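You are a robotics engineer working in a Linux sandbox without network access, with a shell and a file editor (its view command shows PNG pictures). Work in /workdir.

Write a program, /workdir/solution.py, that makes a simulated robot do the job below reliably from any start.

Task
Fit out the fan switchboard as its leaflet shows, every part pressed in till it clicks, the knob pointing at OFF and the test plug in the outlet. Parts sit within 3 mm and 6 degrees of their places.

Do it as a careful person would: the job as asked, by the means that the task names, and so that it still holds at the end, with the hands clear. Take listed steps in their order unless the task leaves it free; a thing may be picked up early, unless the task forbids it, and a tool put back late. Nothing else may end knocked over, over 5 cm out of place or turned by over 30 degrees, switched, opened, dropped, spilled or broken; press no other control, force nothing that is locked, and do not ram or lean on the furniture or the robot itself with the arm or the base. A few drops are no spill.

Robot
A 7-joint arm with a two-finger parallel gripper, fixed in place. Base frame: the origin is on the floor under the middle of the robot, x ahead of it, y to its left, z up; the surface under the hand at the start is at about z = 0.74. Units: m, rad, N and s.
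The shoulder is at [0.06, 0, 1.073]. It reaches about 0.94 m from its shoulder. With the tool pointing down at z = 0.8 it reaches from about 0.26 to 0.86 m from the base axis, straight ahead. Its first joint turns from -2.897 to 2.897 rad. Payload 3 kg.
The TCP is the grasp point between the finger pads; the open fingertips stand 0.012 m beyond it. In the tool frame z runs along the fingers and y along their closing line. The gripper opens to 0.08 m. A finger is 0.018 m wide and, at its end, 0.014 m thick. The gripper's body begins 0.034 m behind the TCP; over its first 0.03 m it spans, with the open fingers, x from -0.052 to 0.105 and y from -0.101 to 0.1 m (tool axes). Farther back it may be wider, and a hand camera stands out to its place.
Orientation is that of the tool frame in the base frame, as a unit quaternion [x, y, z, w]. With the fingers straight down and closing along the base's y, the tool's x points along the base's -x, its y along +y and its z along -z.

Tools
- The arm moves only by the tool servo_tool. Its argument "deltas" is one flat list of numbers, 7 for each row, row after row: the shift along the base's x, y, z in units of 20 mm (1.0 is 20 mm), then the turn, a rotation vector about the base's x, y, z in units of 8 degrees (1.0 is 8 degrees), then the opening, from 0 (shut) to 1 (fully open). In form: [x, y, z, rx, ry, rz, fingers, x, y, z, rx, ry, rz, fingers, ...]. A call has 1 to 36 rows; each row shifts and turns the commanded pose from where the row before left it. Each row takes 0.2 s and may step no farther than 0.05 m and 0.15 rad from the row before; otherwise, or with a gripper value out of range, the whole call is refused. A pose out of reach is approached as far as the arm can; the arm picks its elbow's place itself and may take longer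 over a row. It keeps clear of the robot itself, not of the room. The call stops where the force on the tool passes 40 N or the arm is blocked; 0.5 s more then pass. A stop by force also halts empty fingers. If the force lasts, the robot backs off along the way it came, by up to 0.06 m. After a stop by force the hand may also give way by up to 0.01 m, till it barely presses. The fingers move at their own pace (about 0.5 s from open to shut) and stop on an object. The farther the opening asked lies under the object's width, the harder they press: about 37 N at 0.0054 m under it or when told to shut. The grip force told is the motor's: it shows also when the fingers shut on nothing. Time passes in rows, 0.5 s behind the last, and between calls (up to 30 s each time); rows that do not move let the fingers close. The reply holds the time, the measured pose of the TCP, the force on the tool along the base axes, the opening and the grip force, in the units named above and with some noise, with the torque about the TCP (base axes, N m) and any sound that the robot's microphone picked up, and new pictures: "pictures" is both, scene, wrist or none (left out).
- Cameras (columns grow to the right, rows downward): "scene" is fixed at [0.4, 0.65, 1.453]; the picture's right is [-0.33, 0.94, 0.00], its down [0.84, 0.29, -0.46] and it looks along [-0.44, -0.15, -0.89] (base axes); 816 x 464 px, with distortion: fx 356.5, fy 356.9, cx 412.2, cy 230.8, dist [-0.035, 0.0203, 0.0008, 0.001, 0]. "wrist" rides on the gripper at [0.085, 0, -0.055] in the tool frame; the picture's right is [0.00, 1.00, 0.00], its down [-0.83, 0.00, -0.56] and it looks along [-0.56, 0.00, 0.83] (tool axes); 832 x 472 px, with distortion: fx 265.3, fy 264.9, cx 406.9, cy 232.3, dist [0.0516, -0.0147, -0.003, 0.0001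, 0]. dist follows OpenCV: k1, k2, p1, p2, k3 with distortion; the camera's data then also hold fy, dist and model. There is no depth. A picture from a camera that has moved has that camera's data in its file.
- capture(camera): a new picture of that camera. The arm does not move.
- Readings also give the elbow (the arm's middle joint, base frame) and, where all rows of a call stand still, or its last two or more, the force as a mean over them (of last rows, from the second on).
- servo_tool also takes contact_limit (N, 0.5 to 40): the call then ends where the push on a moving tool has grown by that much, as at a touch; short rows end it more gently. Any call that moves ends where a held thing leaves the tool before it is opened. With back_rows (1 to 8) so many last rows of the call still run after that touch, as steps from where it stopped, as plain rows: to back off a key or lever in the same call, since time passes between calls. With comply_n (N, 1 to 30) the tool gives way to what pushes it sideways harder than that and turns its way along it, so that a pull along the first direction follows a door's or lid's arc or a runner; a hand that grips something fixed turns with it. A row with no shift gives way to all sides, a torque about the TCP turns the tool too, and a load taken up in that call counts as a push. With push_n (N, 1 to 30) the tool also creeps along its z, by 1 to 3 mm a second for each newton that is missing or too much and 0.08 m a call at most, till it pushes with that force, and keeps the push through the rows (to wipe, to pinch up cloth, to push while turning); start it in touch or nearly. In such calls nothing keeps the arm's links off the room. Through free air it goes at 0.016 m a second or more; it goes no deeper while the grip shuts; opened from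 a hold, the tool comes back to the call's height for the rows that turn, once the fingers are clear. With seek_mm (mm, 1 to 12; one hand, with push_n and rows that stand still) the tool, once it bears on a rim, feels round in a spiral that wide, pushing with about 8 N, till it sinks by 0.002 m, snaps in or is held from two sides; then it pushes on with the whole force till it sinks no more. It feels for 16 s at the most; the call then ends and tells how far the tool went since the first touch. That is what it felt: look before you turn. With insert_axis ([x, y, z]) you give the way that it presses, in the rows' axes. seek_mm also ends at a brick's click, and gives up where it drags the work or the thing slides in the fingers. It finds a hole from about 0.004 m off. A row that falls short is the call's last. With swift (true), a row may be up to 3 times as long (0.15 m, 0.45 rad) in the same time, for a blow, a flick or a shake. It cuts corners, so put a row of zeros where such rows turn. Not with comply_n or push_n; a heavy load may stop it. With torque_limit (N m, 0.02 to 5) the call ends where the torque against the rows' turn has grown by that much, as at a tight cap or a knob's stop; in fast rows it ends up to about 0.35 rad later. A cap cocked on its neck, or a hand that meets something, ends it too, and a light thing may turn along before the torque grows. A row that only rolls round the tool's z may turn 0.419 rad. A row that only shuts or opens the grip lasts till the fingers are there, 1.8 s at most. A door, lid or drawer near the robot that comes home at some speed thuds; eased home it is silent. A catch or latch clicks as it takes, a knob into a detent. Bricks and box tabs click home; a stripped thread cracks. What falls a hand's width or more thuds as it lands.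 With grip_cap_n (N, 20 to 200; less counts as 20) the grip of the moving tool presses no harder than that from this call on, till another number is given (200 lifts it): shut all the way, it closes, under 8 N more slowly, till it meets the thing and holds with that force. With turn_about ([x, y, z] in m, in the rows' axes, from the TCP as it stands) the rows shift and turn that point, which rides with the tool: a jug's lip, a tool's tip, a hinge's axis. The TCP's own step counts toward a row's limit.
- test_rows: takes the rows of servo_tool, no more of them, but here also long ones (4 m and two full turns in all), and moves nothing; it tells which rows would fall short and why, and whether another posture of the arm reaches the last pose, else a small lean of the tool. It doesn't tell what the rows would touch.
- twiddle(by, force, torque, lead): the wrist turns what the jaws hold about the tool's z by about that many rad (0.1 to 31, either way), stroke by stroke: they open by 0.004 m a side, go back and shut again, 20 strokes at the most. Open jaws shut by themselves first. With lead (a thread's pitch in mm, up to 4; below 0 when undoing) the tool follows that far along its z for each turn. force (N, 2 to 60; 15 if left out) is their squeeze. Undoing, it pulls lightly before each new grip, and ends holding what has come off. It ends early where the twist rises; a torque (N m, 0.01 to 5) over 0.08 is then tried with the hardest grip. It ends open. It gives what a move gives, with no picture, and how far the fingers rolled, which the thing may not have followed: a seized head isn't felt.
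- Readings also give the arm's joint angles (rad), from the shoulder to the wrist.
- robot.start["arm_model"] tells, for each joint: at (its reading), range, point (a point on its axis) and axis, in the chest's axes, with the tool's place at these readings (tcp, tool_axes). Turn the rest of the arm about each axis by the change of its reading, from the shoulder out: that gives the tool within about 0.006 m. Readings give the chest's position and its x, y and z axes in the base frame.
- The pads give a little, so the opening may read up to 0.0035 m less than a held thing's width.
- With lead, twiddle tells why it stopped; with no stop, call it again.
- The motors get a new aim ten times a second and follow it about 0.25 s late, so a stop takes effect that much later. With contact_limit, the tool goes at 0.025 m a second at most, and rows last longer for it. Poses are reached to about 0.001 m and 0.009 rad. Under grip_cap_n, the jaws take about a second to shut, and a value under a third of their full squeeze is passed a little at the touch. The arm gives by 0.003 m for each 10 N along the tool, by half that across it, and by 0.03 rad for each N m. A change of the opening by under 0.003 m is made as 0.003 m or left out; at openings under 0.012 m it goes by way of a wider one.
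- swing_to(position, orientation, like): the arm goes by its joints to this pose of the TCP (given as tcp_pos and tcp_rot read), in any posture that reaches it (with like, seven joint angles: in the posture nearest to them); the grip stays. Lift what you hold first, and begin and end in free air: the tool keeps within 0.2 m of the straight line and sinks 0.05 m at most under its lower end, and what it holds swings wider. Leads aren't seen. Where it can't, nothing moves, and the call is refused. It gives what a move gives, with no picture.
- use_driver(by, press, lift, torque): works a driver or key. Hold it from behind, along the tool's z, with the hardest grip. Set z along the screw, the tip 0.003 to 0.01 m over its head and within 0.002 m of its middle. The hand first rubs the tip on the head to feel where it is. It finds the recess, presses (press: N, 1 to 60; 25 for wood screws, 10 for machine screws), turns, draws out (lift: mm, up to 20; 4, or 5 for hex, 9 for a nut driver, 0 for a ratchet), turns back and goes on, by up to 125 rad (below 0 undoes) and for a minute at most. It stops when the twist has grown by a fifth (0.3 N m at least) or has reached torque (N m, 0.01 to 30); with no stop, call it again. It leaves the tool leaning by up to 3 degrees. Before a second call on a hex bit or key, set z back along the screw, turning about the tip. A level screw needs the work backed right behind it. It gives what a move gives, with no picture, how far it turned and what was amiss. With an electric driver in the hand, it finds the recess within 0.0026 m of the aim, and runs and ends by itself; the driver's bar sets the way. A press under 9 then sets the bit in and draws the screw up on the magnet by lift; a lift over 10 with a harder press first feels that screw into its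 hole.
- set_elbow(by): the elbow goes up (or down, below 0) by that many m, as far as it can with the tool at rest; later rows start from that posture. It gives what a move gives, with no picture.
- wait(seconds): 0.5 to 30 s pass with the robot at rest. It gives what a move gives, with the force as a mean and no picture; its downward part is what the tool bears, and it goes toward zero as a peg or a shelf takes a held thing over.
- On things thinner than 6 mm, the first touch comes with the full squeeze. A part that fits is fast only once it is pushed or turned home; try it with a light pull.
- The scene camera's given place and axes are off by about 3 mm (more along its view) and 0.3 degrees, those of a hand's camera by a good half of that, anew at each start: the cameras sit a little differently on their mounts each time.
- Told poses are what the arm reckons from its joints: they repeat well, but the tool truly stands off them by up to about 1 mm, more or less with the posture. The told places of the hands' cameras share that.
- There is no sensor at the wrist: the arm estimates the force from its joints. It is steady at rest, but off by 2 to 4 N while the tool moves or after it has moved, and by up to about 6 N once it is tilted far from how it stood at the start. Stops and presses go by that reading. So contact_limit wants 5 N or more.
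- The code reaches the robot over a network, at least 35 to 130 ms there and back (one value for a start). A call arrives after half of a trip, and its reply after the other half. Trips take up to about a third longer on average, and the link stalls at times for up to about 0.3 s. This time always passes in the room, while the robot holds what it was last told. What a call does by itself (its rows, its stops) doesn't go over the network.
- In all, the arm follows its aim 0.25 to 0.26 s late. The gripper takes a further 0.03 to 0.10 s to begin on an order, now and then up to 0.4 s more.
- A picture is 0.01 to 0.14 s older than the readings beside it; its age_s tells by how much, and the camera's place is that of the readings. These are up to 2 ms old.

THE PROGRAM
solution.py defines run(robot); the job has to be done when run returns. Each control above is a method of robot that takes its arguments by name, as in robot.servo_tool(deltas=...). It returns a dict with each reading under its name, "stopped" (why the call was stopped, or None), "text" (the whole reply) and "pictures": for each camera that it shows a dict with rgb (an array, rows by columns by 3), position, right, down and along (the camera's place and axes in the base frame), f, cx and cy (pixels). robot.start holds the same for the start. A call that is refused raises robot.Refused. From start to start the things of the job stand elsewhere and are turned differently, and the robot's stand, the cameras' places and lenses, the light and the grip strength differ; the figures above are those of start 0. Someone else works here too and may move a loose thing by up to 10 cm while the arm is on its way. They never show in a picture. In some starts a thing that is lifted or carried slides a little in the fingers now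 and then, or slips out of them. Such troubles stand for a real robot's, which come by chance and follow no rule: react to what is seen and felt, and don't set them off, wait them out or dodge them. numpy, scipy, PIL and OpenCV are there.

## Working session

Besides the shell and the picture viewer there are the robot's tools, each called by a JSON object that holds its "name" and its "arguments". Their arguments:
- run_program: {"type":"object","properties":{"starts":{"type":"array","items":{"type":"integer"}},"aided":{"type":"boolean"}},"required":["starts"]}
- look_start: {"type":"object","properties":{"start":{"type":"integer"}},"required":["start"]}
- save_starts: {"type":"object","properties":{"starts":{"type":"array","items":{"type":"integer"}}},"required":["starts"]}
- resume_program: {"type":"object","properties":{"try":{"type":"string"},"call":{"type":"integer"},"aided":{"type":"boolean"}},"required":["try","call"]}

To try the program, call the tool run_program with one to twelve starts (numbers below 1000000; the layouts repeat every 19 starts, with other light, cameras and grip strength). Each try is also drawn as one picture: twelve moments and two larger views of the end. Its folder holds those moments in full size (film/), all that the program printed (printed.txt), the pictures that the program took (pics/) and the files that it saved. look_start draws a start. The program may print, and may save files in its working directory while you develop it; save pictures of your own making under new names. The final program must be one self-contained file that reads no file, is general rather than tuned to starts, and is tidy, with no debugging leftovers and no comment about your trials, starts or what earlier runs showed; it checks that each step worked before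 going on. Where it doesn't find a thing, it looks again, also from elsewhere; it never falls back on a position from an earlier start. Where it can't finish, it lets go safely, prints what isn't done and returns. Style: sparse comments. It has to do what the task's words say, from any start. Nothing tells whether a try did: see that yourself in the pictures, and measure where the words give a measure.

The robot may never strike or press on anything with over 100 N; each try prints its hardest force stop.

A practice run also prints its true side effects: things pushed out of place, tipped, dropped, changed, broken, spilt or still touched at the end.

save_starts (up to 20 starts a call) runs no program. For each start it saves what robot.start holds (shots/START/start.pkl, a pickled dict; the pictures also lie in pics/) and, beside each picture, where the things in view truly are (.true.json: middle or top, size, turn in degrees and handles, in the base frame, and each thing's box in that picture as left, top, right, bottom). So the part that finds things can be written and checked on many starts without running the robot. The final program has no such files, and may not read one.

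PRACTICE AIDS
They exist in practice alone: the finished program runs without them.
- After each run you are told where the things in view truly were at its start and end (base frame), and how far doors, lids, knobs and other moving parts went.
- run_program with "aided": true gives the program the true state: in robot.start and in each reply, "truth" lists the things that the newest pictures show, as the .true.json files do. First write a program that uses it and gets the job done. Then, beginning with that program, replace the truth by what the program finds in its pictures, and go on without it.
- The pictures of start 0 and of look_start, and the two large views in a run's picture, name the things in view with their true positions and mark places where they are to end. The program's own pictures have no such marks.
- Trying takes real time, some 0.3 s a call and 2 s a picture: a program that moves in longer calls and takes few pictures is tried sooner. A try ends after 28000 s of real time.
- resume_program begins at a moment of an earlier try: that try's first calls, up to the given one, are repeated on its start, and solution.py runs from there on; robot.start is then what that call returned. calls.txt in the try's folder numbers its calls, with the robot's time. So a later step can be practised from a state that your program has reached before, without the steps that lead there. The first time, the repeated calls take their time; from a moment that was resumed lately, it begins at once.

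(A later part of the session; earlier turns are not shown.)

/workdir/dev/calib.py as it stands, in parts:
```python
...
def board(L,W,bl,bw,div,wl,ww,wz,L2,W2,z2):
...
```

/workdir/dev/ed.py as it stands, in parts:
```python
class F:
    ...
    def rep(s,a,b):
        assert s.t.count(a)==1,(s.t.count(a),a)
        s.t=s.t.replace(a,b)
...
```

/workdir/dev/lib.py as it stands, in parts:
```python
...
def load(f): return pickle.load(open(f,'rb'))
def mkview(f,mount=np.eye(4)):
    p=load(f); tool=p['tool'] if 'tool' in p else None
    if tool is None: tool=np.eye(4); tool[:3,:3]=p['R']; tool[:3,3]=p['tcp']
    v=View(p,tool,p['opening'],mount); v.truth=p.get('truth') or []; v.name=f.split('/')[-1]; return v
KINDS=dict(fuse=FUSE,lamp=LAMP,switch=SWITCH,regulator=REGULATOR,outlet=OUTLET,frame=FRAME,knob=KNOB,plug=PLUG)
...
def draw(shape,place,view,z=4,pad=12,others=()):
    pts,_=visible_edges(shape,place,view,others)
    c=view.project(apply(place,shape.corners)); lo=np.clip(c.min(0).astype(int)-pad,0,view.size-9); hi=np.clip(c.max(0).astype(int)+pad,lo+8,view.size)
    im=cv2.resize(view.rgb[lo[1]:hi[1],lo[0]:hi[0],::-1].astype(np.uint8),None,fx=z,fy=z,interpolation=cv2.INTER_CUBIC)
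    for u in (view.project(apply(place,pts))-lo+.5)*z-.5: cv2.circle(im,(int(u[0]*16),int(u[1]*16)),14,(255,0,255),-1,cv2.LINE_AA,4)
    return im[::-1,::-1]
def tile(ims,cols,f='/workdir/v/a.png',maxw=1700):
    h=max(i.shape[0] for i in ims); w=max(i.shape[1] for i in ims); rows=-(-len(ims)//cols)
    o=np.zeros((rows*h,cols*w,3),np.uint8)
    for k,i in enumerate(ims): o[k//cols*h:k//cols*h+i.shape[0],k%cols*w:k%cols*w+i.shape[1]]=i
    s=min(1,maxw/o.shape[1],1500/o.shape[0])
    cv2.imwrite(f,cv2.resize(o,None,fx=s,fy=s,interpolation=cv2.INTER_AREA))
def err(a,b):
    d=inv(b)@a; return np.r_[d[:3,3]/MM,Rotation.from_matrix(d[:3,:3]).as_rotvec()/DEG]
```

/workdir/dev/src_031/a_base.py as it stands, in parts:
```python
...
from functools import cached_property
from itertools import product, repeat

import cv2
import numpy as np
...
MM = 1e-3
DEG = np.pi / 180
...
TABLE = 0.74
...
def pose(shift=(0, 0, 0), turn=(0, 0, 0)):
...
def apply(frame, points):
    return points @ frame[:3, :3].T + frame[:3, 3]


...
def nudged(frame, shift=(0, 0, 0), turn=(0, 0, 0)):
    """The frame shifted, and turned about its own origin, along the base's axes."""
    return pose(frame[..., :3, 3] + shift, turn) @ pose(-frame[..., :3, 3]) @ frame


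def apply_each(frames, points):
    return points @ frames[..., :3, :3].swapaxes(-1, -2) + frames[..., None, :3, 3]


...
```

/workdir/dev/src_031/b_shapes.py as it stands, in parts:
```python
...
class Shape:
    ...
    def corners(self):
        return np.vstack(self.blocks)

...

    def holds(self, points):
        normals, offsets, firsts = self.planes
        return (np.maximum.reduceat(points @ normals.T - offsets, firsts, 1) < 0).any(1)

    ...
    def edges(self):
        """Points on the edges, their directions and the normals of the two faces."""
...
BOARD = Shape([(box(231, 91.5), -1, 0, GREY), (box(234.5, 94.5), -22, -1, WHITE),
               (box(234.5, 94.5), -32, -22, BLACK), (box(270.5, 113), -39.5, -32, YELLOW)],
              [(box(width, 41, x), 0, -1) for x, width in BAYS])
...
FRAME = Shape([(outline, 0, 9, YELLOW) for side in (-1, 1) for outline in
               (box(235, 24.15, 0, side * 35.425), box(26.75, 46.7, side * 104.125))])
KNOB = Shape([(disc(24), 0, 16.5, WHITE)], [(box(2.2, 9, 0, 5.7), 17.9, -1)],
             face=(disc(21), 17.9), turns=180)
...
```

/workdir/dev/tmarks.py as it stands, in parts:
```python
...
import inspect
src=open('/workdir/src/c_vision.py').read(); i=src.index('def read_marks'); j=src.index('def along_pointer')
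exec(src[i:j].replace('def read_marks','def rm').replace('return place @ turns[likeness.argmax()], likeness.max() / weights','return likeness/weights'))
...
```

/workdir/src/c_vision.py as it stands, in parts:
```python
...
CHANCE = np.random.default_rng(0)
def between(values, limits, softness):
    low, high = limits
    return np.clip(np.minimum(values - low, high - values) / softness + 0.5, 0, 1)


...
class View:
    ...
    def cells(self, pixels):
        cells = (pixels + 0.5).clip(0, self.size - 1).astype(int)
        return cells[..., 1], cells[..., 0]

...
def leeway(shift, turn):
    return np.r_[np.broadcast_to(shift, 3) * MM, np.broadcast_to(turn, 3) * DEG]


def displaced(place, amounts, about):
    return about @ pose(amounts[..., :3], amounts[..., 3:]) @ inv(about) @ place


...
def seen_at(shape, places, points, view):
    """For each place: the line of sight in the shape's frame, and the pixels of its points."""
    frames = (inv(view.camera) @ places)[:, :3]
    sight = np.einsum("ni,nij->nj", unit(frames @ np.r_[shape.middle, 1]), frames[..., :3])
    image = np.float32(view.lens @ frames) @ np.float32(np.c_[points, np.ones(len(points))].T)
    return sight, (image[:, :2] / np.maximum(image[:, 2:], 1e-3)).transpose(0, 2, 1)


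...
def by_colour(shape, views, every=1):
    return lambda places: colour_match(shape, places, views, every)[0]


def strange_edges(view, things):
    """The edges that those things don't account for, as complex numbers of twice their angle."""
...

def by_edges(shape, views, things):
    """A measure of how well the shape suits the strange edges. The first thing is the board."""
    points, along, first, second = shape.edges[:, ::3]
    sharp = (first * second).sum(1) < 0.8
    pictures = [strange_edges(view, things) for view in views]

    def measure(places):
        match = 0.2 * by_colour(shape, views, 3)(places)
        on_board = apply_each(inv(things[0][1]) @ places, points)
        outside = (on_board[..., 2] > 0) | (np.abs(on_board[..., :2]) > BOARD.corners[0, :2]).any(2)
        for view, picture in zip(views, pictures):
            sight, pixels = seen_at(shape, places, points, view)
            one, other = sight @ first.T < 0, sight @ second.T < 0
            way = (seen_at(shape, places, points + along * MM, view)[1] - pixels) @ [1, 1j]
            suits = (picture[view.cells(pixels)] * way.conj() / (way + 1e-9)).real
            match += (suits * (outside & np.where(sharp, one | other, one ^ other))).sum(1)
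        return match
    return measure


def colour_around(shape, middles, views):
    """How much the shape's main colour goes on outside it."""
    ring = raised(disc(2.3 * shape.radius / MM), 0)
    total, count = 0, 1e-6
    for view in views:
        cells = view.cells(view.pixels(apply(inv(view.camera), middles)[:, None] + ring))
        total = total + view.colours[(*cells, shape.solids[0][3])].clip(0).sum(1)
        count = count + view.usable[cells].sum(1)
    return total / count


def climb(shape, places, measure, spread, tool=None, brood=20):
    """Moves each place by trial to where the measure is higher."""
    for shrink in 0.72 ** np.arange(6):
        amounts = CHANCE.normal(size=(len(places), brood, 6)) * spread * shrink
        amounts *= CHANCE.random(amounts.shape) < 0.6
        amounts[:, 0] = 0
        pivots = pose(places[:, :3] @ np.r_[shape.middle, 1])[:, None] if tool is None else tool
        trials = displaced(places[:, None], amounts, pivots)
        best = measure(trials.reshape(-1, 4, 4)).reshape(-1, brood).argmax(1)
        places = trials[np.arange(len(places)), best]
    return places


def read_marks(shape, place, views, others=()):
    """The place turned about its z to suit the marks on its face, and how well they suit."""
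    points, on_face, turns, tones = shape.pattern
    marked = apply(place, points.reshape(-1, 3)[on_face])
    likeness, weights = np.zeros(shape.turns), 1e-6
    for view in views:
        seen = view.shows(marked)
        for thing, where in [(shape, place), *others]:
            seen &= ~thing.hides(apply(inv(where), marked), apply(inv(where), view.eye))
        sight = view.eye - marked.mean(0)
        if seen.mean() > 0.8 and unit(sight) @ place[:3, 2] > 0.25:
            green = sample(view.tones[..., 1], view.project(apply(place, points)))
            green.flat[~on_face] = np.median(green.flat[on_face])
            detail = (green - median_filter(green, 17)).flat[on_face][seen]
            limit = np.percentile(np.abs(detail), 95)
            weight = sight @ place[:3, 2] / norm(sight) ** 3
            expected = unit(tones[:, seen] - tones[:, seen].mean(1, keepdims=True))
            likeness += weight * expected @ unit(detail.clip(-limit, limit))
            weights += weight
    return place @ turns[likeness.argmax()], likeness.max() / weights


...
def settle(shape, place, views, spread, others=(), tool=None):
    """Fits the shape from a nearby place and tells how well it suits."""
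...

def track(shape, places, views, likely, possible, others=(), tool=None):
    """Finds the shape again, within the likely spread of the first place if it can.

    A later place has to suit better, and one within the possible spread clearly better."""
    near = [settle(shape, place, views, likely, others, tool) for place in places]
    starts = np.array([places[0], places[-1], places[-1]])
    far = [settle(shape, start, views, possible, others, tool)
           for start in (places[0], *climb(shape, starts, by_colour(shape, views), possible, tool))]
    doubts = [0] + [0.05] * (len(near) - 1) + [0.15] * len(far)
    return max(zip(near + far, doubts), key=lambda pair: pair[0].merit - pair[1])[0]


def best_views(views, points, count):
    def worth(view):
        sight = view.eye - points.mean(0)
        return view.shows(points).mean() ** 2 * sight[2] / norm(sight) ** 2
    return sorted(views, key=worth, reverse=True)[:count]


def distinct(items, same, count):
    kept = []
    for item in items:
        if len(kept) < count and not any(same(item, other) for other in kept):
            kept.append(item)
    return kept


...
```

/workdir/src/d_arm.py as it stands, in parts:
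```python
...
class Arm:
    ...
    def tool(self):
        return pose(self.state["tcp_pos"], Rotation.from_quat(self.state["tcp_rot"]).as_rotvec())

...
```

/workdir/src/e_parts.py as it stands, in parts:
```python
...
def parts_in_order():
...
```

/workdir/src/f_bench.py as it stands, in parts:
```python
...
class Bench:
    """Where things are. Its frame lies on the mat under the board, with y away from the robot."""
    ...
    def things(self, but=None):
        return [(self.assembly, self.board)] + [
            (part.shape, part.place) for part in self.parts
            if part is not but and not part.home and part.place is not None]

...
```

View /workdir/v/a.png

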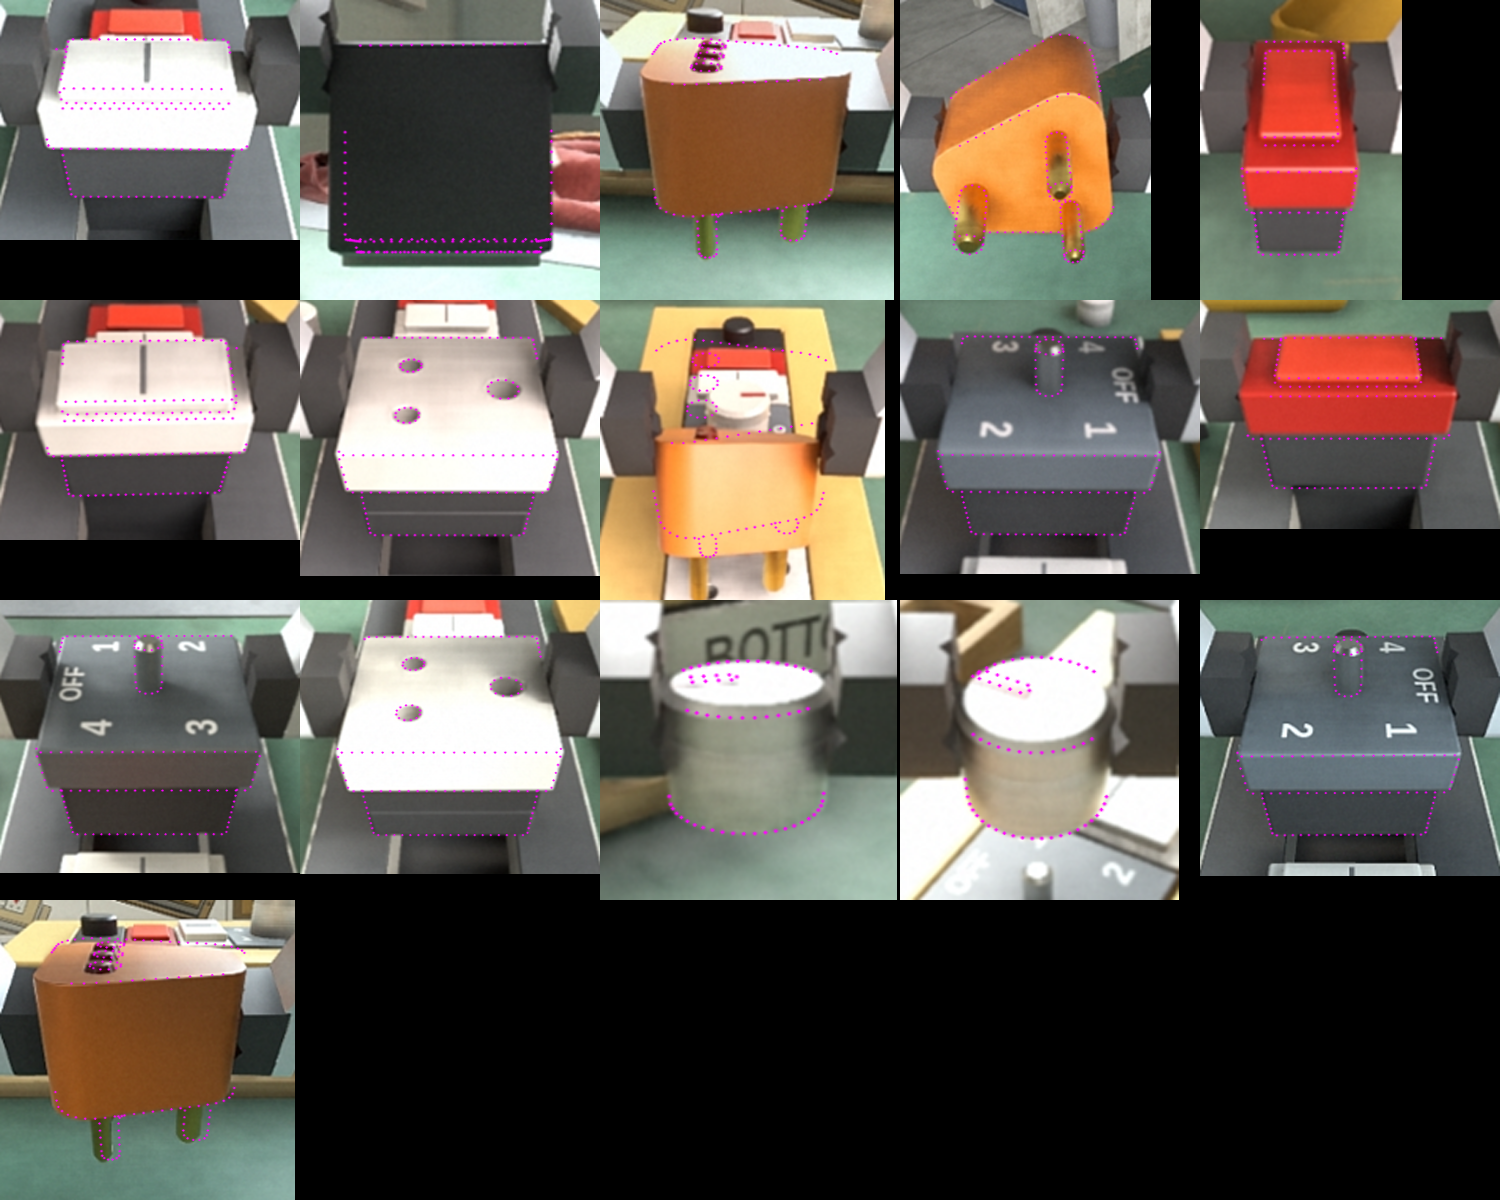

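```bash
cd /workdir && cat > dev/ttrack.py <<'EOF'
# usage: ttrack.py held|hover every offset
exec(open('/workdir/dev/lib.py').read())
held,hover=load('/workdir/dev/tracks.pkl')
def case(r):
    p=load(r[0]); v=mkview(r[0],p['mount']); shape=KINDS[[k for k in KINDS if k in r[1]][0]]
    old=p['board']@pose(r[2][:3]*MM,r[2][3:]*DEG); start=old@inv(pose(r[3][:3]*MM,r[3][3:]*DEG))
    parts=parts_in_order()
    for q,(n,pl,h) in zip(parts,p['parts']): q.place,q.home=pl,h
    part=[q for q in parts if q.name==r[1]][0]
    return p,v,shape,old,start,Bench(p['board'],parts),part
def old_track(shape, places, views, likely, possible, others=(), tool=None):
    near = [settle(shape, place, views, likely, others, tool) for place in places]
    starts = np.array([places[0], places[-1], places[-1]])
    far = [settle(shape, start, views, possible, others, tool)
           for start in (places[0], *climb(shape, starts, by_colour(shape, views), possible, tool))]
    doubts = [0] + [0.05] * (len(near) - 1) + [0.15] * len(far)
    return max(zip(near + far, doubts), key=lambda pair: pair[0].merit - pair[1])[0]
def gap(shape,a,b): return norm(apply(a,shape.corners)-apply(b,shape.corners),axis=1).max()/MM
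EOF
cat > /tmp/new.py <<'EOF'
def edge_map(view):
    grey = cv2.GaussianBlur(view.tones.mean(2), (0, 0), 0.6)
    along = 1j * cv2.Sobel(grey, -1, 1, 0) - cv2.Sobel(grey, -1, 0, 1)
    return gaussian_filter(view.usable * along ** 2 / (np.abs(along) ** 2 + 200), 2)
def by_edges2(shape, views):
    points, along, first, second = shape.edges[:, ::3]
    sharp = (first * second).sum(1) < 0.8
    pictures = [edge_map(view) for view in views]
    def measure(places):
        match = 0.2 * by_colour(shape, views, 3)(places)
        for view, picture in zip(views, pictures):
            sight, pixels = seen_at(shape, places, points, view)
            one, other = sight @ first.T < 0, sight @ second.T < 0
            way = (seen_at(shape, places, points + along * MM, view)[1] - pixels) @ [1, 1j]
            suits = (picture[view.cells(pixels)] * way.conj() / (way + 1e-9)).real
            match += (suits * np.where(sharp, one | other, one ^ other)).sum(1)
        return match
    return measure
def scatter(shape, place, spread, measure, tool, count):
    about = pose(apply(place, shape.middle)) if tool is None else tool
    places = displaced(place, CHANCE.normal(size=(600, 6)) * spread, about)
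    places = climb(shape, places[np.argsort(-measure(places))[:12]], measure, spread / 3, tool)
    return distinct(places[np.argsort(-measure(places))], lambda a, b: gap(shape,a,b) < 1.5, count)
def new_track(shape, places, views, likely, possible, others=(), tool=None, dbg=False):
    measure = by_edges2(shape, views)
    near = [*places, *scatter(shape, places[0], likely*1.3, measure, tool, 1)]
    near = [settle(shape, place, views, likely, others, tool) for place in near]
    far = [places[0], *climb(shape, np.array([places[-1]]), by_colour(shape, views), possible, tool), *scatter(shape, places[-1], possible, measure, tool, 3)]
    far = [settle(shape, start, views, possible, others, tool) for start in far]
    doubts = [0] + [0.05] * (len(near) - 1) + [0.15] * len(far)
    if dbg:
        for s,d in zip(near+far,doubts): print('   ',err(s.place,places[0]),f'e{s.edges:.2f} c{s.colour:.2f} m{s.marks:.2f}',d)
    return max(zip(near + far, doubts), key=lambda pair: pair[0].merit - pair[1])[0]
EOF
cat > /tmp/t1.py <<'EOF'
exec(open('/workdir/dev/ttrack.py').read()); exec(open('/tmp/new.py').read())
ims=[]
for key in ('032_start38/v010','032_start38/v022','032_start38/v023','032_start39/v025','032_start39/v045','032_start42/v038','031_start119/v080','032_start41/v034'):
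    r=[r for r in held+hover if key in r[0]][0]; p,v,shape,old,start,bench,part=case(r)
    print(key,r[1],r[3:]); t0=time.time()
    if p['held']:
        s=new_track(shape,[start,nudged(start,-Z*4*MM),v.tool@inv(p['held'][1])],[v],leeway([1.5,1,0.7],[0.25,0.25,0.3]),leeway([4,1,4],[1.5,8,1.5]),tool=v.tool,dbg=True)
    else: s=new_track(shape,[start],[v],leeway([2,2,0.7],[0.4,0.4,2]),leeway(4,5),bench.things(part),dbg=True)
    print(time.time()-t0)
    im=draw(shape,s.place,v,z=2,pad=25); ims.append(cv2.resize(im,None,fx=300/max(im.shape),fy=300/max(im.shape)))
tile(ims,4)
EOF
OMP_NUM_THREADS=1 python3 /tmp/t1.py
```

```text
032_start38/v010 fuse (array([-5.4,  1.2, -6.1,  0.6, -3.3, -0.2]), 0.62, 0.85, 'set_down')
    [-1.58 -0.13 -1.25  0.02  0.05 -0.03] e0.32 c0.70 m0.00 0
    [-0.34  0.56 -4.26  0.02  0.01  0.01] e0.19 c0.54 m0.00 0.05
    [-1.46 -0.19 -1.18  0.14 -0.02  0.01] e0.29 c0.70 m0.00 0.05
    [-2.44 -0.14 -0.23  0.27 -0.53 -0.26] e0.61 c0.84 m0.00 0.05
    [-1.76  0.05  1.59 -0.22  3.24  0.43] e0.49 c0.84 m0.00 0.15
    [-2.79  0.37 -0.99  1.28 -1.3  -0.75] e0.72 c0.85 m0.00 0.15
    [-2.63  0.05 -0.84 -0.48 -1.62  0.65] e0.63 c0.83 m0.00 0.15
    [-2.73  0.18 -0.89  0.93 -1.27 -0.47] e0.73 c0.85 m0.00 0.15
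    [-2.84 -0.54 -1.05 -0.27 -1.32  0.51] e0.76 c0.84 m0.00 0.15
0.42513251304626465
032_start38/v022 fuse (array([ 7.1, -1.6, -3.3, -1.8, -7.5, -0.5]), 0.5, 0.71)
    [ 0.7  -0.57 -1.55  1.38 -0.02  0.08] e0.46 c0.60 m0.00 0
    [ 1.11 -0.73 -4.11  0.15 -1.49  0.3 ] e0.59 c0.59 m0.00 0.05
    [ 1.48 -0.99 -3.54 -0.53  0.34 -1.09] e0.39 c0.62 m0.00 0.15
    [ 5.03  4.47 -6.09 10.29  3.24  0.71] e0.38 c0.64 m0.00 0.15
    [ 11.61  -1.34   0.2   -1.24 -24.11  -0.25] e0.63 c0.90 m0.00 0.15
    [  9.7   -2.88   4.24  -3.45 -23.79  -0.68] e0.66 c0.81 m0.00 0.15
    [  8.37   4.52  -0.45  13.66 -12.44  -3.05] e0.29 c0.72 m0.00 0.15
0.4118044376373291
032_start38/v023 fuse (array([ 5.7,  0.7, -8.9,  6.3, -1.1,  1.9]), 0.41, 0.75)
    [ 0.04 -0.31 -0.1  -0.6   0.04  0.11] e0.28 c0.59 m0.00 0
    [ 2.1   1.29  0.2   3.08 -1.27  0.66] e0.52 c0.63 m0.00 0.05
    [ 2.36  1.19  0.09  2.88 -1.93  0.57] e0.49 c0.64 m0.00 0.15
    [-1.03 -2.96 -1.96 -7.07  8.81 -4.24] e0.37 c0.62 m0.00 0.15
    [-0.52 -5.09  8.26 -8.74 -9.4  -1.93] e0.39 c0.58 m0.00 0.15
    [ 2.27  1.79  1.23  4.2  -9.9   0.79] e0.40 c0.71 m0.00 0.15
    [ 4.28  5.86 -2.96 11.07 -4.66  0.28] e0.33 c0.67 m0.00 0.15
0.4309074878692627
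032_start39/v025 second switch (array([-4.3, -1.5, -1.1, -1.3,  7.3,  2.8]), 0.56, 0.91, 'line_up')
    [ 0.14 -1.26 -0.39  0.07  0.01  0.09] e0.36 c0.91 m0.00 0
    [-0.2  -0.37 -3.76  0.05 -0.01  0.02] e0.20 c0.90 m0.00 0.05
    [-0.06 -1.56 -0.59 -0.54 -0.    0.15] e0.33 c0.91 m0.00 0.05
    [ 0.56 -1.05 -0.01  0.71  0.18 -0.22] e0.44 c0.91 m0.00 0.05
    [-1.74 -0.49 -0.59  1.46  3.46  0.11] e0.51 c0.91 m0.00 0.15
    [-4.17 -0.88 -0.96  0.6   7.44  0.89] e0.66 c0.91 m0.00 0.15
    [-4.06 -0.74 -0.82  0.97  7.53  0.46] e0.65 c0.90 m0.00 0.15
    [-4.06 -0.79 -0.82  0.88  7.51  0.57] e0.64 c0.90 m0.00 0.15
    [-4.04 -0.79 -0.79  0.88  7.54  0.57] e0.66 c0.90 m0.00 0.15
0.36722660064697266
032_start39/v045 test plug (array([ 0.4, -0.4, -4.4, -0. , -0. , -0. ]), 0.24, 0.38, 'line_up')
    [-0.5  -0.18  0.3  -0.02  0.05  0.04] e0.16 c0.37 m0.00 0
    [ 0.54 -0.33 -4.4  -0.   -0.02 -0.02] e0.23 c0.39 m0.00 0.05
    [-0.67 -0.11  0.16  0.14  0.06  0.01] e0.15 c0.36 m0.00 0.05
    [ 3.7  -3.42  0.31  0.11 -0.3   0.19] e0.17 c0.37 m0.00 0.05
    [-0.17 -1.4  -0.55 -1.   -1.11  0.59] e0.21 c0.36 m0.00 0.15
    [ 1.64  1.7  -2.86  0.41 -2.65  0.91] e0.17 c0.40 m0.00 0.15
    [ 14.63  -3.57  12.88  -2.92 -21.94   2.63] e0.42 c0.11 m0.00 0.15
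    [-11.1   -0.66  -1.38   0.82  -4.54   1.64] e0.22 c0.30 m0.00 0.15
    [-6.47 -0.64  0.72  2.16 -5.06  1.28] e0.18 c0.30 m0.00 0.15
0.43503689765930176
032_start42/v038 test plug (array([ 1.4, -0. ,  0.3, -0.1,  0.3, -0. ]), 0.37, 0.59, 'set_down')
    [ 1.54 -0.13  0.32 -0.09  0.26  0.  ] e0.36 c0.59 m0.00 0
    [ 0.23  0.81 -3.77  0.02  0.04  0.01] e0.14 c0.52 m0.00 0.05
    [ 1.31  0.1   0.29 -0.1   0.35 -0.02] e0.38 c0.59 m0.00 0.05
    [ 1.04 -1.95 -0.42 -0.08 -0.27 -0.16] e0.74 c0.67 m0.00 0.05
    [ 1.11 -0.35  0.4  -0.43  0.96  0.07] e0.45 c0.59 m0.00 0.15
    [-17.87   1.16 -10.01   0.41   2.14  -1.38] e0.31 c0.78 m0.00 0.15
    [ 0.57 -1.9  -0.62 -0.84 -0.57 -0.59] e0.66 c0.69 m0.00 0.15
    [ 1.51 -2.16  0.37 -1.65  0.62  1.4 ] e0.62 c0.65 m0.00 0.15
    [ 1.7  -2.19  0.36 -2.04  0.25  1.18] e0.59 c0.64 m0.00 0.15
0.42206573486328125
031_start119/v080 outlet (array([ 1.2, -1.1,  8. ,  3.8,  1.1,  0. ]), 0.56, 0.85, 'set_down')
    [-0.36  1.21  0.74  0.16 -0.   -0.01] e0.49 c0.68 m0.00 0
    [-0.3   4.    1.57  0.02 -0.01 -0.02] e0.34 c0.71 m0.00 0.05
    [-0.41  1.21  0.78  0.16  0.64  0.05] e0.48 c0.68 m0.00 0.05
    [-0.32  1.68  1.52  0.56  0.27  0.01] e0.68 c0.68 m0.00 0.05
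    [-0.67  2.08 -0.41  1.81  0.02 -0.01] e0.72 c0.67 m0.00 0.15
    [-1.52 -0.89  6.02  3.95  0.18 -0.02] e0.54 c0.85 m0.00 0.15
    [-0.28  1.97  1.3   1.68 -0.39 -0.09] e0.85 c0.68 m0.00 0.15
    [-0.41  1.97  1.3   1.69  1.    0.  ] e0.85 c0.68 m0.00 0.15
    [-0.36  1.97  1.3   1.69  0.54 -0.01] e0.85 c0.68 m0.00 0.15
0.3503837585449219
032_start41/v034 knob (array([ 1.3,  0.1, -0.3, -0. , -0. ,  0. ]), 0.47, 0.57, 'line_up')
    [ 1.28  0.   -0.26 -0.01 -0.   -0.  ] e0.47 c0.57 m0.00 0
    [-0.56  0.18 -4.12  0.    0.01  0.  ] e0.17 c0.62 m0.00 0.05
    [ 1.27  0.04 -0.27  0.07  0.03 -0.01] e0.47 c0.57 m0.00 0.05
    [ 1.95  0.7  -1.04 -0.31  0.52 -0.11] e0.44 c0.56 m0.00 0.05
    [ 2.7   1.2  -1.46  0.88 -2.48  0.18] e0.58 c0.56 m0.00 0.15
    [-21.09 -13.28 -11.68 -11.79  17.76   1.43] e0.19 c0.83 m0.00 0.15
    [-0.64 -1.55  1.38 -3.52  3.56 -0.74] e0.57 c0.59 m0.00 0.15
    [-0.93 -1.79  1.61 -2.62  4.16 -0.65] e0.57 c0.60 m0.00 0.15
    [-0.64 -1.48  1.33 -1.92  4.3  -4.3 ] e0.53 c0.59 m0.00 0.15
0.4051783084869385
```

View /workdir/v/a.png

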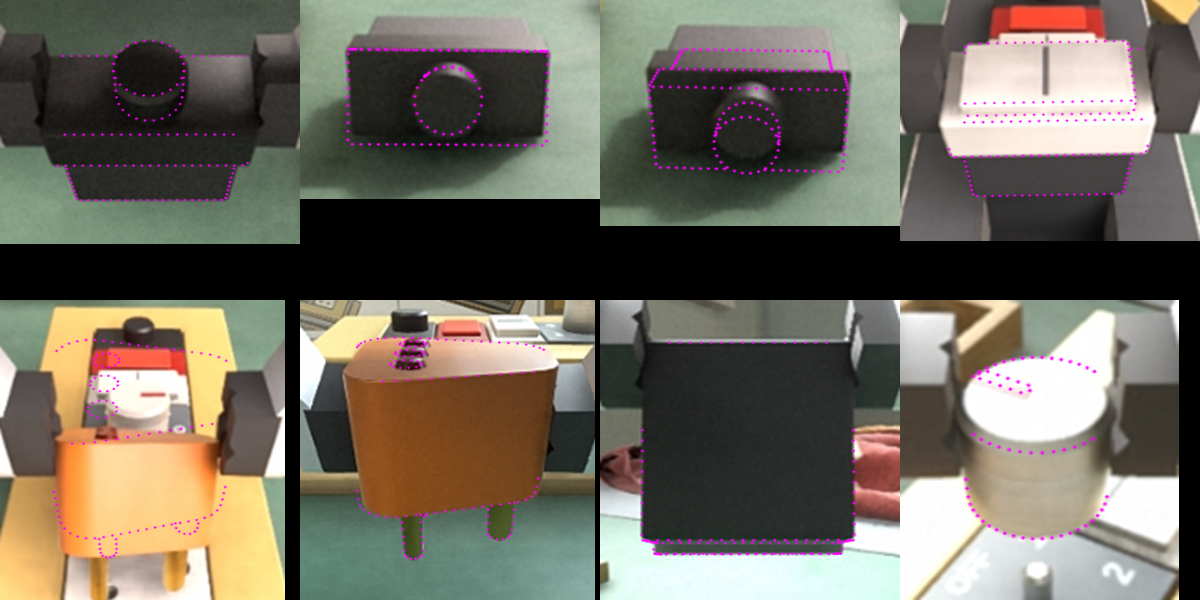

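```bash
cd /workdir && cat > /tmp/e.py <<'EOF'
exec(open('/workdir/dev/ed.py').read())
with F('b_shapes.py') as f:
    f.rep('''    def holds(self, points):
''','''    def apart(self, place, other):
        return norm(apply(place - other, self.corners), axis=1).max()

    def holds(self, points):
''')
with F('c_vision.py') as f:
    f.between('def by_edges(','def colour_around(','''def by_edges(shape, views, things=()):
    """A measure of how well the shape suits the strange edges. The first thing is the board."""
    points, along, first, second = shape.edges[:, ::3]
    sharp = (first * second).sum(1) < 0.8
    pictures = [strange_edges(view, things) for view in views]

    def measure(places):
        match = 0.2 * by_colour(shape, views, 3)(places)
        outside = True
        if things:
            on_board = apply_each(inv(things[0][1]) @ places, points)
            outside = (on_board[..., 2] > 0) | (abs(on_board[..., :2]) > BOARD.corners[0, :2]).any(2)
        for view, picture in zip(views, pictures):
            sight, pixels = seen_at(shape, places, points, view)
            one, other = sight @ first.T < 0, sight @ second.T < 0
            way = (seen_at(shape, places, points + along * MM, view)[1] - pixels) @ [1, 1j]
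            suits = (picture[view.cells(pixels)] * way.conj() / (way + 1e-9)).real
            match += (suits * (outside & np.where(sharp, one | other, one ^ other))).sum(1)
        return match
    return measure


''')
    f.between('def climb(','def read_marks(','''def jolted(shape, places, amounts, tool):
    pivots = pose(places[:, :3] @ np.r_[shape.middle, 1])[:, None] if tool is None else tool
    return displaced(places[:, None], amounts, pivots)


def climb(shape, places, measure, spread, tool=None, brood=20):
    """Moves each place by trial to where the measure is higher."""
    for shrink in 0.72 ** np.arange(6):
        amounts = CHANCE.normal(size=(len(places), brood, 6)) * spread * shrink
        amounts *= CHANCE.random(amounts.shape) < 0.6
        amounts[:, 0] = 0
        trials = jolted(shape, places, amounts, tool)
        best = measure(trials.reshape(-1, 4, 4)).reshape(-1, brood).argmax(1)
        places = trials[np.arange(len(places)), best]
    return places


def best_around(shape, places, measure, spread, tool, count):
    amounts = CHANCE.normal(size=(len(places), 400, 6)) * spread
    places = jolted(shape, np.array(places), amounts, tool).reshape(-1, 4, 4)
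    places = climb(shape, places[np.argsort(-measure(places))[:12]], measure, spread / 3, tool)
    return distinct(places[np.argsort(-measure(places))],
                    lambda a, b: shape.apart(a, b) < 1.5 * MM, count)


''')
    f.between('def track(','def best_views(','''def track(shape, places, views, likely, possible, others=(), tool=None):
    """Finds the shape again, within the likely spread of the first place if it can.

    A later place has to suit better, and one within the possible spread clearly better."""
    measure = by_edges(shape, views)
    near = [*places, *best_around(shape, places[:1], measure, likely, tool, 1)]
    far = [places[0], *best_around(shape, places, measure, possible, tool, 3),
           *climb(shape, np.array(places[:3]), by_colour(shape, views), possible, tool)]
    sightings = [settle(shape, place, views, spread, others, tool)
                 for starts, spread in ((near, likely), (far, possible)) for place in starts]
    doubts = np.r_[0.04 * np.arange(len(places)), 0.05, np.full(len(far), 0.15)]
    sunk = [TABLE - apply(sighting.place, shape.corners)[:, 2].min() for sighting in sightings]
    merits = [sighting.merit for sighting in sightings]
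    return sightings[np.argmax(merits - doubts - np.clip(np.array(sunk) / MM - 3, 0, 9) / 5)]


''')
EOF
python3 /tmp/e.py
cat > /tmp/t2.py <<'EOF'
exec(open('/workdir/dev/ttrack.py').read())
kind,k,n=sys.argv[1],int(sys.argv[2]),int(sys.argv[3])
out=[]
for r in (held if kind=='held' else hover)[k::n]:
    p,v,shape,old,start,bench,part=case(r)
    if kind=='held':
        lay=v.tool@inv(p['held'][1]); a=leeway([1.5,1,0.7],[0.25,0.25,0.3]),leeway([4,1,4],[1.5,8,1.5])
        s=track(shape,[start,nudged(start,-Z*4*MM),lay,nudged(start,-Z*10*MM),nudged(start,-Z*16*MM)],[v],*a,tool=v.tool)
        o=old_track(shape,[start,nudged(start,-Z*4*MM),lay],[v],*a,tool=v.tool)
    else:
        a=leeway([2,2,0.7],[0.4,0.4,2]),leeway(4,5),bench.things(part)
        s=track(shape,[start],[v],*a); o=old_track(shape,[start],[v],*a)
    ts=[np.array(t['centre']) for t in v.truth if r[1].split()[-1] in t['name'] and 'leaflet' not in t['name']]
    c=min(ts,key=lambda c:norm(c-apply(start,shape.middle))) if ts else None
    out.append((r[0],r[1],start,(o.place,o.edges,o.colour,o.marks),(s.place,s.edges,s.colour,s.marks),c))
pickle.dump(out,open(f'/tmp/tr_{kind}_{k}.pkl','wb'))
EOF
export OMP_NUM_THREADS=1; (time python3 /tmp/t2.py held 0 2) 2>&1 | tail -5 & python3 /tmp/t2.py held 1 2 2>&1 | tail -5; wait;  python3 /tmp/t2.py hover 0 2 & python3 /tmp/t2.py hover 1 2; wait
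```

```text
real	3m32.569s
user	3m26.818s
sys	0m0.957s
```

```bash
cd /workdir && cat > /tmp/t3.py <<'EOF'
exec(open('/workdir/dev/ttrack.py').read())
kind=sys.argv[1]; out=load(f'/tmp/tr_{kind}_0.pkl')+load(f'/tmp/tr_{kind}_1.pkl')
E=[]; ims=[]; n=0
for f,name,start,o,s,c in out:
    shape=KINDS[[k for k in KINDS if k in name][0]]
    d=norm(apply(o[0]-s[0],shape.middle))/MM if shape is KNOB else shape.apart(o[0],s[0])/MM
    e=[norm(apply(x[0],shape.middle)-c)/MM for x in (o,s)] if c is not None else None
    if e and max(e)<30: E.append(e)
    if d>(3 if shape is not FRAME else 8):
        n+=1
        print(f[14:-4],name.split()[-1],f'd{d:.0f} old e{o[1]:.2f} c{o[2]:.2f} mv{shape.apart(o[0],start)/MM:.0f} new e{s[1]:.2f} c{s[2]:.2f} mv{shape.apart(s[0],start)/MM:.0f}',np.round(e,1) if e else '')
E=np.array(E); print(n,len(E),'old',np.percentile(E[:,0],[50,90,97]),'new',np.percentile(E[:,1],[50,90,97]))
print(np.percentile([x[3][1] for x in out],[2,5,10,50]),np.percentile([x[4][1] for x in out],[2,5,10,50]))
EOF
python3 /tmp/t3.py held; python3 /tmp/t3.py hover
```

```text
020_start14/v035 plug d7 old e0.36 c0.83 mv9 new e0.73 c0.83 mv2 
020_start16/v031 regulator d8 old e0.50 c0.95 mv10 new e0.60 c0.94 mv2 
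022_start19/v046 plug d12 old e0.41 c0.86 mv14 new e1.00 c0.86 mv8 
024_start103/v115 plug d5 old e0.51 c0.93 mv9 new e0.77 c0.90 mv6 [3.1 1.9]
026_start118/v073 switch d5 old e0.57 c0.91 mv4 new e0.65 c0.92 mv2 [3.4 4.4]
031_start116/v115 frame d18 old e0.60 c0.71 mv49 new e0.29 c0.71 mv41 [2.1 9.6]
020_start18/v029 regulator d3 old e0.53 c0.91 mv1 new e0.70 c0.93 mv3 
020_start18/v068 knob d5 old e0.58 c0.80 mv9 new e0.45 c0.82 mv11 
024_start103/v052 switch d3 old e0.55 c0.80 mv2 new e0.69 c0.87 mv4 [2.5 3.6]
026_start116/v071 switch d8 old e0.50 c0.58 mv11 new e0.89 c0.47 mv3 [6.1 2.7]
026_start118/v056 switch d11 old e0.64 c0.72 mv6 new e0.66 c0.81 mv15 [4.2 8.8]
026_start118/v070 switch d7 old e0.63 c0.72 mv4 new e0.82 c0.72 mv4 [4.  7.2]
031_start116/v106 frame d28 old e0.34 c0.83 mv70 new e0.80 c0.84 mv45 [12.2  2.3]
031_start117/v053 switch d9 old e0.80 c0.69 mv9 new e0.62 c0.73 mv15 [3.5 6.4]
031_start117/v065 switch d7 old e0.42 c0.70 mv15 new e0.70 c0.78 mv18 [6.1 4.1]
031_start119/v080 outlet d8 old e0.55 c0.84 mv8 new e0.94 c0.68 mv3 [7.2 1.9]
032_start39/v025 switch d8 old e0.53 c0.91 mv2 new e0.51 c0.94 mv6 
032_start39/v045 plug d13 old e0.23 c0.39 mv4 new e0.34 c0.44 mv17 
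032_start40/v037 frame d18 old e0.50 c0.87 mv33 new e0.68 c0.84 mv21 
19 121 old [2.22 3.74 6.13] new [2.21 4.03 6.69]
[0.46 0.52 0.55 0.7 ] [0.52 0.55 0.59 0.72]
020_start16/v009 fuse d15 old e0.13 c0.00 mv1 new e0.29 c0.00 mv15 
020_start17/v140 knob d13 old e0.22 c0.84 mv10 new e0.36 c0.86 mv37 
020_start17/v142 knob d6 old e0.29 c0.85 mv1 new e0.53 c0.79 mv18 
022_start20/v042 fuse d3 old e0.73 c0.64 mv4 new e0.58 c0.64 mv1 
022_start22/v009 fuse d14 old e0.04 c0.00 mv1 new e0.11 c0.00 mv14 
023_start29/v062 plug d8 old e0.23 c0.54 mv11 new e0.90 c0.59 mv9 
024_start102/v166 fuse d17 old e0.44 c0.42 mv13 new e0.28 c0.55 mv25 [58.7 55.3]
024_start103/v053 switch d8 old e0.58 c0.72 mv9 new e0.31 c0.59 mv7 [2.6 2.2]
024_start103/v112 plug d4 old e0.62 c0.83 mv6 new e0.62 c0.88 mv7 [3.1 1.2]
026_start116/v029 lamp d5 old e0.51 c0.78 mv9 new e0.59 c0.71 mv10 [5.3 6.7]
026_start116/v073 switch d10 old e0.56 c0.37 mv1 new e0.84 c0.30 mv11 [11.2  3.1]
026_start118/v068 switch d5 old e0.92 c0.54 mv6 new e0.84 c0.48 mv5 [3.3 2.1]
026_start119/v110 outlet d69 old e0.16 c0.16 mv50 new e0.07 c0.03 mv46 [337.2 345.5]
031_start117/v086 switch d12 old e0.34 c0.64 mv12 new e0.81 c0.81 mv15 [5.7 0.6]
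031_start117/v273 plug d5 old e0.18 c0.79 mv2 new e0.25 c0.84 mv7 [936.8 938. ]
031_start119/v017 fuse d3 old e0.73 c0.94 mv4 new e0.58 c0.94 mv0 [2.1 1. ]
031_start119/v081 outlet d64 old e0.50 c0.77 mv56 new e0.51 c0.82 mv56 [3. 3.]
031_start119/v174 frame d16 old e0.75 c0.86 mv21 new e0.68 c0.88 mv5 [ 0.5 15.3]
032_start38/v012 fuse d7 old e0.37 c0.52 mv1 new e0.42 c0.48 mv7 
032_start38/v022 fuse d14 old e0.53 c0.78 mv18 new e0.59 c0.59 mv5 
032_start39/v055 plug d5 old e0.59 c0.86 mv8 new e0.58 c0.84 mv8 
020_start17/v141 knob d9 old e0.29 c0.81 mv18 new e0.41 c0.87 mv25 
022_start19/v047 plug d14 old e0.55 c0.83 mv25 new e0.24 c0.40 mv15 
024_start100/v104 lamp d7 old e0.49 c0.76 mv8 new e0.86 c0.85 mv11 [2.  3.8]
024_start102/v053 fuse d13 old e0.23 c0.75 mv19 new e0.26 c0.69 mv15 [8.7 3. ]
024_start102/v188 fuse d10 old e0.50 c0.89 mv3 new e0.46 c0.94 mv10 [34.2 34.9]
026_start116/v028 lamp d13 old e0.52 c0.45 mv5 new e0.42 c0.31 mv9 [9.5 8.8]
026_start116/v030 lamp d13 old e0.42 c0.49 mv2 new e0.86 c0.40 mv12 [7.6 5.5]
026_start116/v040 lamp d17 old e0.54 c0.83 mv21 new e0.87 c0.90 mv11 [17.7  4.3]
026_start118/v057 switch d7 old e0.60 c0.50 mv7 new e0.84 c0.64 mv14 [3.8 3.3]
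026_start118/v098 outlet d6 old e0.95 c0.60 mv4 new e0.91 c0.62 mv3 [1.8 2.4]
026_start118/v101 outlet d8 old e0.56 c0.83 mv18 new e0.98 c0.83 mv19 [3.9 2. ]
026_start119/v052 switch d7 old e0.57 c0.71 mv10 new e0.73 c0.72 mv10 [0.3 2.6]
031_start116/v019 fuse d13 old e0.40 c0.70 mv13 new e0.79 c0.76 mv15 [4.2 2.4]
031_start116/v055 switch d10 old e0.60 c0.85 mv13 new e0.49 c0.81 mv6 [1.4 4.7]
031_start116/v068 switch d4 old e0.55 c0.72 mv13 new e0.80 c0.81 mv14 [2.  1.4]
031_start117/v054 switch d9 old e0.54 c0.53 mv17 new e0.47 c0.49 mv16 [7.6 3.2]
031_start117/v101 regulator d14 old e0.50 c0.89 mv53 new e0.17 c0.63 mv45 [3.1 9.5]
031_start119/v052 switch d4 old e0.53 c0.62 mv16 new e0.64 c0.66 mv18 [1.3 1.9]
031_start119/v054 switch d5 old e0.87 c0.72 mv6 new e0.90 c0.69 mv3 [4.4 1.3]
032_start38/v011 fuse d10 old e0.44 c0.65 mv22 new e0.36 c0.63 mv15 
032_start38/v023 fuse d5 old e0.46 c0.72 mv5 new e0.28 c0.59 mv0 
032_start39/v059 plug d6 old e0.38 c0.46 mv11 new e0.93 c0.52 mv9 
43 258 old [1.84 3.32 8.15] new [1.84 3.24 7.06]
[0.29 0.52 0.62 0.78] [0.28 0.57 0.64 0.79]
```

```bash
cd /workdir && cat > /tmp/e.py <<'EOF'
exec(open('/workdir/dev/ed.py').read())
with F('c_vision.py') as f:
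    f.between('def track(','def best_views(','''def track(shape, places, views, likely, possible, others=(), tool=None):
    """Finds the shape again, within the likely spread of the first place if it can.

    A later place has to suit better, and one within the possible spread clearly better."""
    def judged(start, spread, doubt):
        sighting = settle(shape, start, views, spread, others, tool)
        sunk = TABLE - 3 * MM - apply(sighting.place, shape.corners)[:, 2].min()
        return sighting.merit - doubt - max(sunk, 0) / (5 * MM), sighting

    edges, colour = by_edges(shape, views), by_colour(shape, views)
    near = [*places, *best_around(shape, places[:1], edges, likely, tool, 1)]
    options = [judged(start, likely, 0.04 * rank) for rank, start in enumerate(near)]
    best = max(options, key=itemgetter(0))[1]
    for _ in range(3):
        far = [best.place, *best_around(shape, [*places, best.place], edges, possible, tool, 3),
               *climb(shape, np.array([places[0], *[best.place] * 2]), colour, possible, tool)]
        options += [judged(start, possible, 0.15) for start in far]
        best = max(options, key=itemgetter(0))[1]
        if best.edges > 0.7:
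            break
    return best


''')
with F('a_base.py') as f:
    f.rep('from itertools import product, repeat\n','from itertools import product, repeat\nfrom operator import itemgetter\n')
EOF
python3 /tmp/e.py; sed -i 's/s=track(shape,\[start,nudged(start,-Z\*4\*MM),lay,nudged(start,-Z\*10\*MM),nudged(start,-Z\*16\*MM)\]/s=track(shape,[start,nudged(start,-Z*4*MM),lay,nudged(start,-Z*11*MM),nudged(start,-Z*18*MM)]/' /tmp/t2.py
export OMP_NUM_THREADS=1; python3 /tmp/t2.py held 0 2 & python3 /tmp/t2.py held 1 2; wait; python3 /tmp/t3.py held
```

```text
020_start16/v031 regulator d7 old e0.55 c0.95 mv9 new e0.59 c0.93 mv2 
022_start19/v040 plug d15 old e0.36 c0.85 mv15 new e0.71 c0.83 mv6 
022_start19/v046 plug d13 old e0.35 c0.90 mv14 new e1.00 c0.86 mv8 
031_start116/v115 frame d28 old e0.21 c0.71 mv65 new e0.76 c0.71 mv49 [3.7 2. ]
020_start17/v047 knob d3 old e0.65 c0.91 mv10 new e0.74 c0.89 mv7 
020_start18/v029 regulator d3 old e0.53 c0.91 mv1 new e0.70 c0.92 mv4 
024_start103/v052 switch d3 old e0.55 c0.80 mv2 new e0.73 c0.86 mv4 [2.5 3.3]
026_start118/v056 switch d6 old e0.59 c0.83 mv20 new e0.77 c0.82 mv19 [12.8 10.4]
026_start118/v070 switch d7 old e0.63 c0.72 mv4 new e0.82 c0.72 mv4 [4.  7.2]
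031_start116/v056 switch d8 old e0.50 c0.66 mv13 new e0.87 c0.67 mv15 [3.9 0.9]
031_start116/v106 frame d28 old e0.33 c0.84 mv69 new e0.79 c0.84 mv45 [11.8  2.3]
031_start117/v065 switch d13 old e0.40 c0.70 mv15 new e0.90 c0.72 mv18 [6.2 1.6]
032_start39/v025 switch d4 old e0.53 c0.91 mv2 new e0.66 c0.91 mv5 
032_start39/v045 plug d5 old e0.35 c0.42 mv16 new e0.51 c0.40 mv19 
032_start41/v013 lamp d3 old e0.41 c0.81 mv1 new e0.82 c0.80 mv4 
032_start43/v035 plug d13 old e0.61 c0.55 mv2 new e0.53 c0.72 mv13 
16 121 old [2.22 3.73 5.27] new [2.21 3.43 4.76]
[0.41 0.51 0.55 0.7 ] [0.53 0.57 0.6  0.74]
```

```bash
cd /workdir && export OMP_NUM_THREADS=1; python3 /tmp/t2.py hover 0 2 & python3 /tmp/t2.py hover 1 2; wait; python3 /tmp/t3.py hover
```

```text
020_start16/v009 fuse d29 old e0.31 c0.00 mv28 new e0.47 c0.21 mv46 
020_start17/v140 knob d15 old e0.22 c0.84 mv10 new e0.51 c0.88 mv40 
022_start20/v033 fuse d5 old e0.79 c0.65 mv6 new e0.83 c0.65 mv4 
022_start20/v042 fuse d6 old e0.74 c0.66 mv7 new e0.58 c0.64 mv1 
022_start22/v009 fuse d31 old e0.21 c0.00 mv24 new e0.05 c0.00 mv7 
024_start100/v019 fuse d5 old e0.44 c0.87 mv9 new e0.70 c0.85 mv13 [1.6 2.9]
024_start100/v187 plug d6 old e0.49 c0.57 mv10 new e0.69 c0.59 mv9 [5.9 3.1]
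024_start102/v166 fuse d25 old e0.41 c0.63 mv26 new e0.66 c0.69 mv20 [54.4 58.6]
024_start103/v053 switch d5 old e0.57 c0.72 mv9 new e0.72 c0.77 mv11 [2.6 1.5]
024_start103/v112 plug d6 old e0.66 c0.86 mv7 new e0.66 c0.88 mv11 [1.8 1.5]
026_start116/v029 lamp d21 old e0.41 c0.66 mv2 new e0.81 c0.83 mv22 [12.   2.7]
026_start116/v073 switch d10 old e0.56 c0.37 mv1 new e0.84 c0.30 mv10 [11.2  3.2]
026_start118/v058 switch d14 old e0.56 c0.36 mv14 new e0.89 c0.25 mv7 [12.7  3.1]
026_start118/v068 switch d4 old e0.92 c0.53 mv6 new e0.87 c0.48 mv5 [4. 2.]
026_start119/v110 outlet d84 old e0.06 c0.37 mv26 new e0.17 c0.73 mv95 [327.6 332.7]
031_start117/v086 switch d8 old e0.45 c0.62 mv12 new e0.81 c0.82 mv15 [2.2 0.6]
031_start117/v273 plug d15 old e0.18 c0.79 mv2 new e0.24 c0.82 mv16 [936.8 944. ]
031_start119/v017 fuse d3 old e0.58 c0.94 mv0 new e0.73 c0.94 mv4 [1. 2.]
031_start119/v081 outlet d47 old e0.52 c0.82 mv56 new e1.00 c0.88 mv71 [3.  1.8]
032_start38/v012 fuse d9 old e0.37 c0.52 mv1 new e0.47 c0.47 mv10 
032_start38/v022 fuse d4 old e0.46 c0.60 mv3 new e0.72 c0.59 mv5 
032_start39/v055 plug d7 old e0.68 c0.81 mv7 new e0.63 c0.88 mv11 
020_start12/v012 lamp d23 old e0.24 c0.00 mv26 new e0.20 c0.00 mv19 
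020_start17/v141 knob d12 old e0.42 c0.85 mv20 new e0.49 c0.91 mv30 
022_start19/v047 plug d5 old e0.52 c0.84 mv27 new e0.96 c0.87 mv28 
023_start30/v029 frame d14 old e0.41 c0.25 mv15 new e0.53 c0.25 mv14 
024_start100/v104 lamp d7 old e0.50 c0.76 mv8 new e0.88 c0.86 mv11 [2.1 3.8]
024_start102/v053 fuse d31 old e0.24 c0.72 mv16 new e0.36 c0.67 mv22 [14.5  5.4]
024_start102/v188 fuse d8 old e0.50 c0.89 mv3 new e0.53 c0.94 mv9 [34.2 33.8]
024_start103/v113 plug d4 old e0.58 c0.84 mv1 new e0.79 c0.85 mv5 [0.9 1.1]
026_start116/v028 lamp d21 old e0.50 c0.46 mv13 new e0.53 c0.31 mv14 [14.8  3.8]
026_start116/v030 lamp d13 old e0.42 c0.49 mv2 new e0.53 c0.32 mv13 [7.6 3.9]
026_start116/v040 lamp d11 old e0.54 c0.69 mv7 new e0.86 c0.90 mv11 [1.7 4.3]
026_start118/v057 switch d7 old e0.60 c0.50 mv7 new e0.84 c0.64 mv14 [3.8 3.3]
026_start118/v098 outlet d6 old e0.95 c0.60 mv5 new e0.93 c0.63 mv3 [0.6 2.2]
026_start118/v101 outlet d9 old e0.58 c0.84 mv17 new e0.98 c0.83 mv19 [4.2 2. ]
026_start119/v052 switch d7 old e0.56 c0.71 mv10 new e0.73 c0.72 mv10 [0.3 2.6]
031_start116/v055 switch d15 old e0.41 c0.66 mv2 new e0.71 c0.88 mv14 [6.  1.2]
031_start116/v068 switch d4 old e0.55 c0.72 mv13 new e0.80 c0.81 mv14 [2.  1.4]
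031_start117/v054 switch d13 old e0.51 c0.53 mv17 new e0.61 c0.66 mv20 [8.3 1.6]
031_start117/v064 switch d17 old e0.38 c0.74 mv3 new e0.58 c0.85 mv15 [7.9 0.8]
031_start117/v101 regulator d51 old e0.79 c0.90 mv21 new e0.17 c0.63 mv45 [1.9 9.5]
031_start119/v054 switch d4 old e0.91 c0.71 mv6 new e0.82 c0.68 mv2 [4.3 2.1]
031_start119/v079 outlet d4 old e0.91 c0.28 mv6 new e0.97 c0.29 mv3 [1.8 0.7]
031_start119/v129 frame d12 old e0.72 c0.73 mv13 new e0.69 c0.61 mv2 [14.1 25.5]
031_start119/v145 frame d17 old e0.60 c0.47 mv1 new e0.66 c0.61 mv18 [46.7 29.5]
031_start119/v202 plug d7 old e0.65 c0.86 mv8 new e0.71 c0.85 mv9 [2.7 2. ]
032_start38/v011 fuse d11 old e0.37 c0.63 mv16 new e0.47 c0.55 mv19 
032_start38/v023 fuse d26 old e0.41 c0.76 mv17 new e0.49 c0.58 mv15 
49 258 old [ 1.81  3.33 11.45] new [1.79 3.09 4.54]
[0.36 0.51 0.61 0.78] [0.47 0.58 0.65 0.8 ]
```

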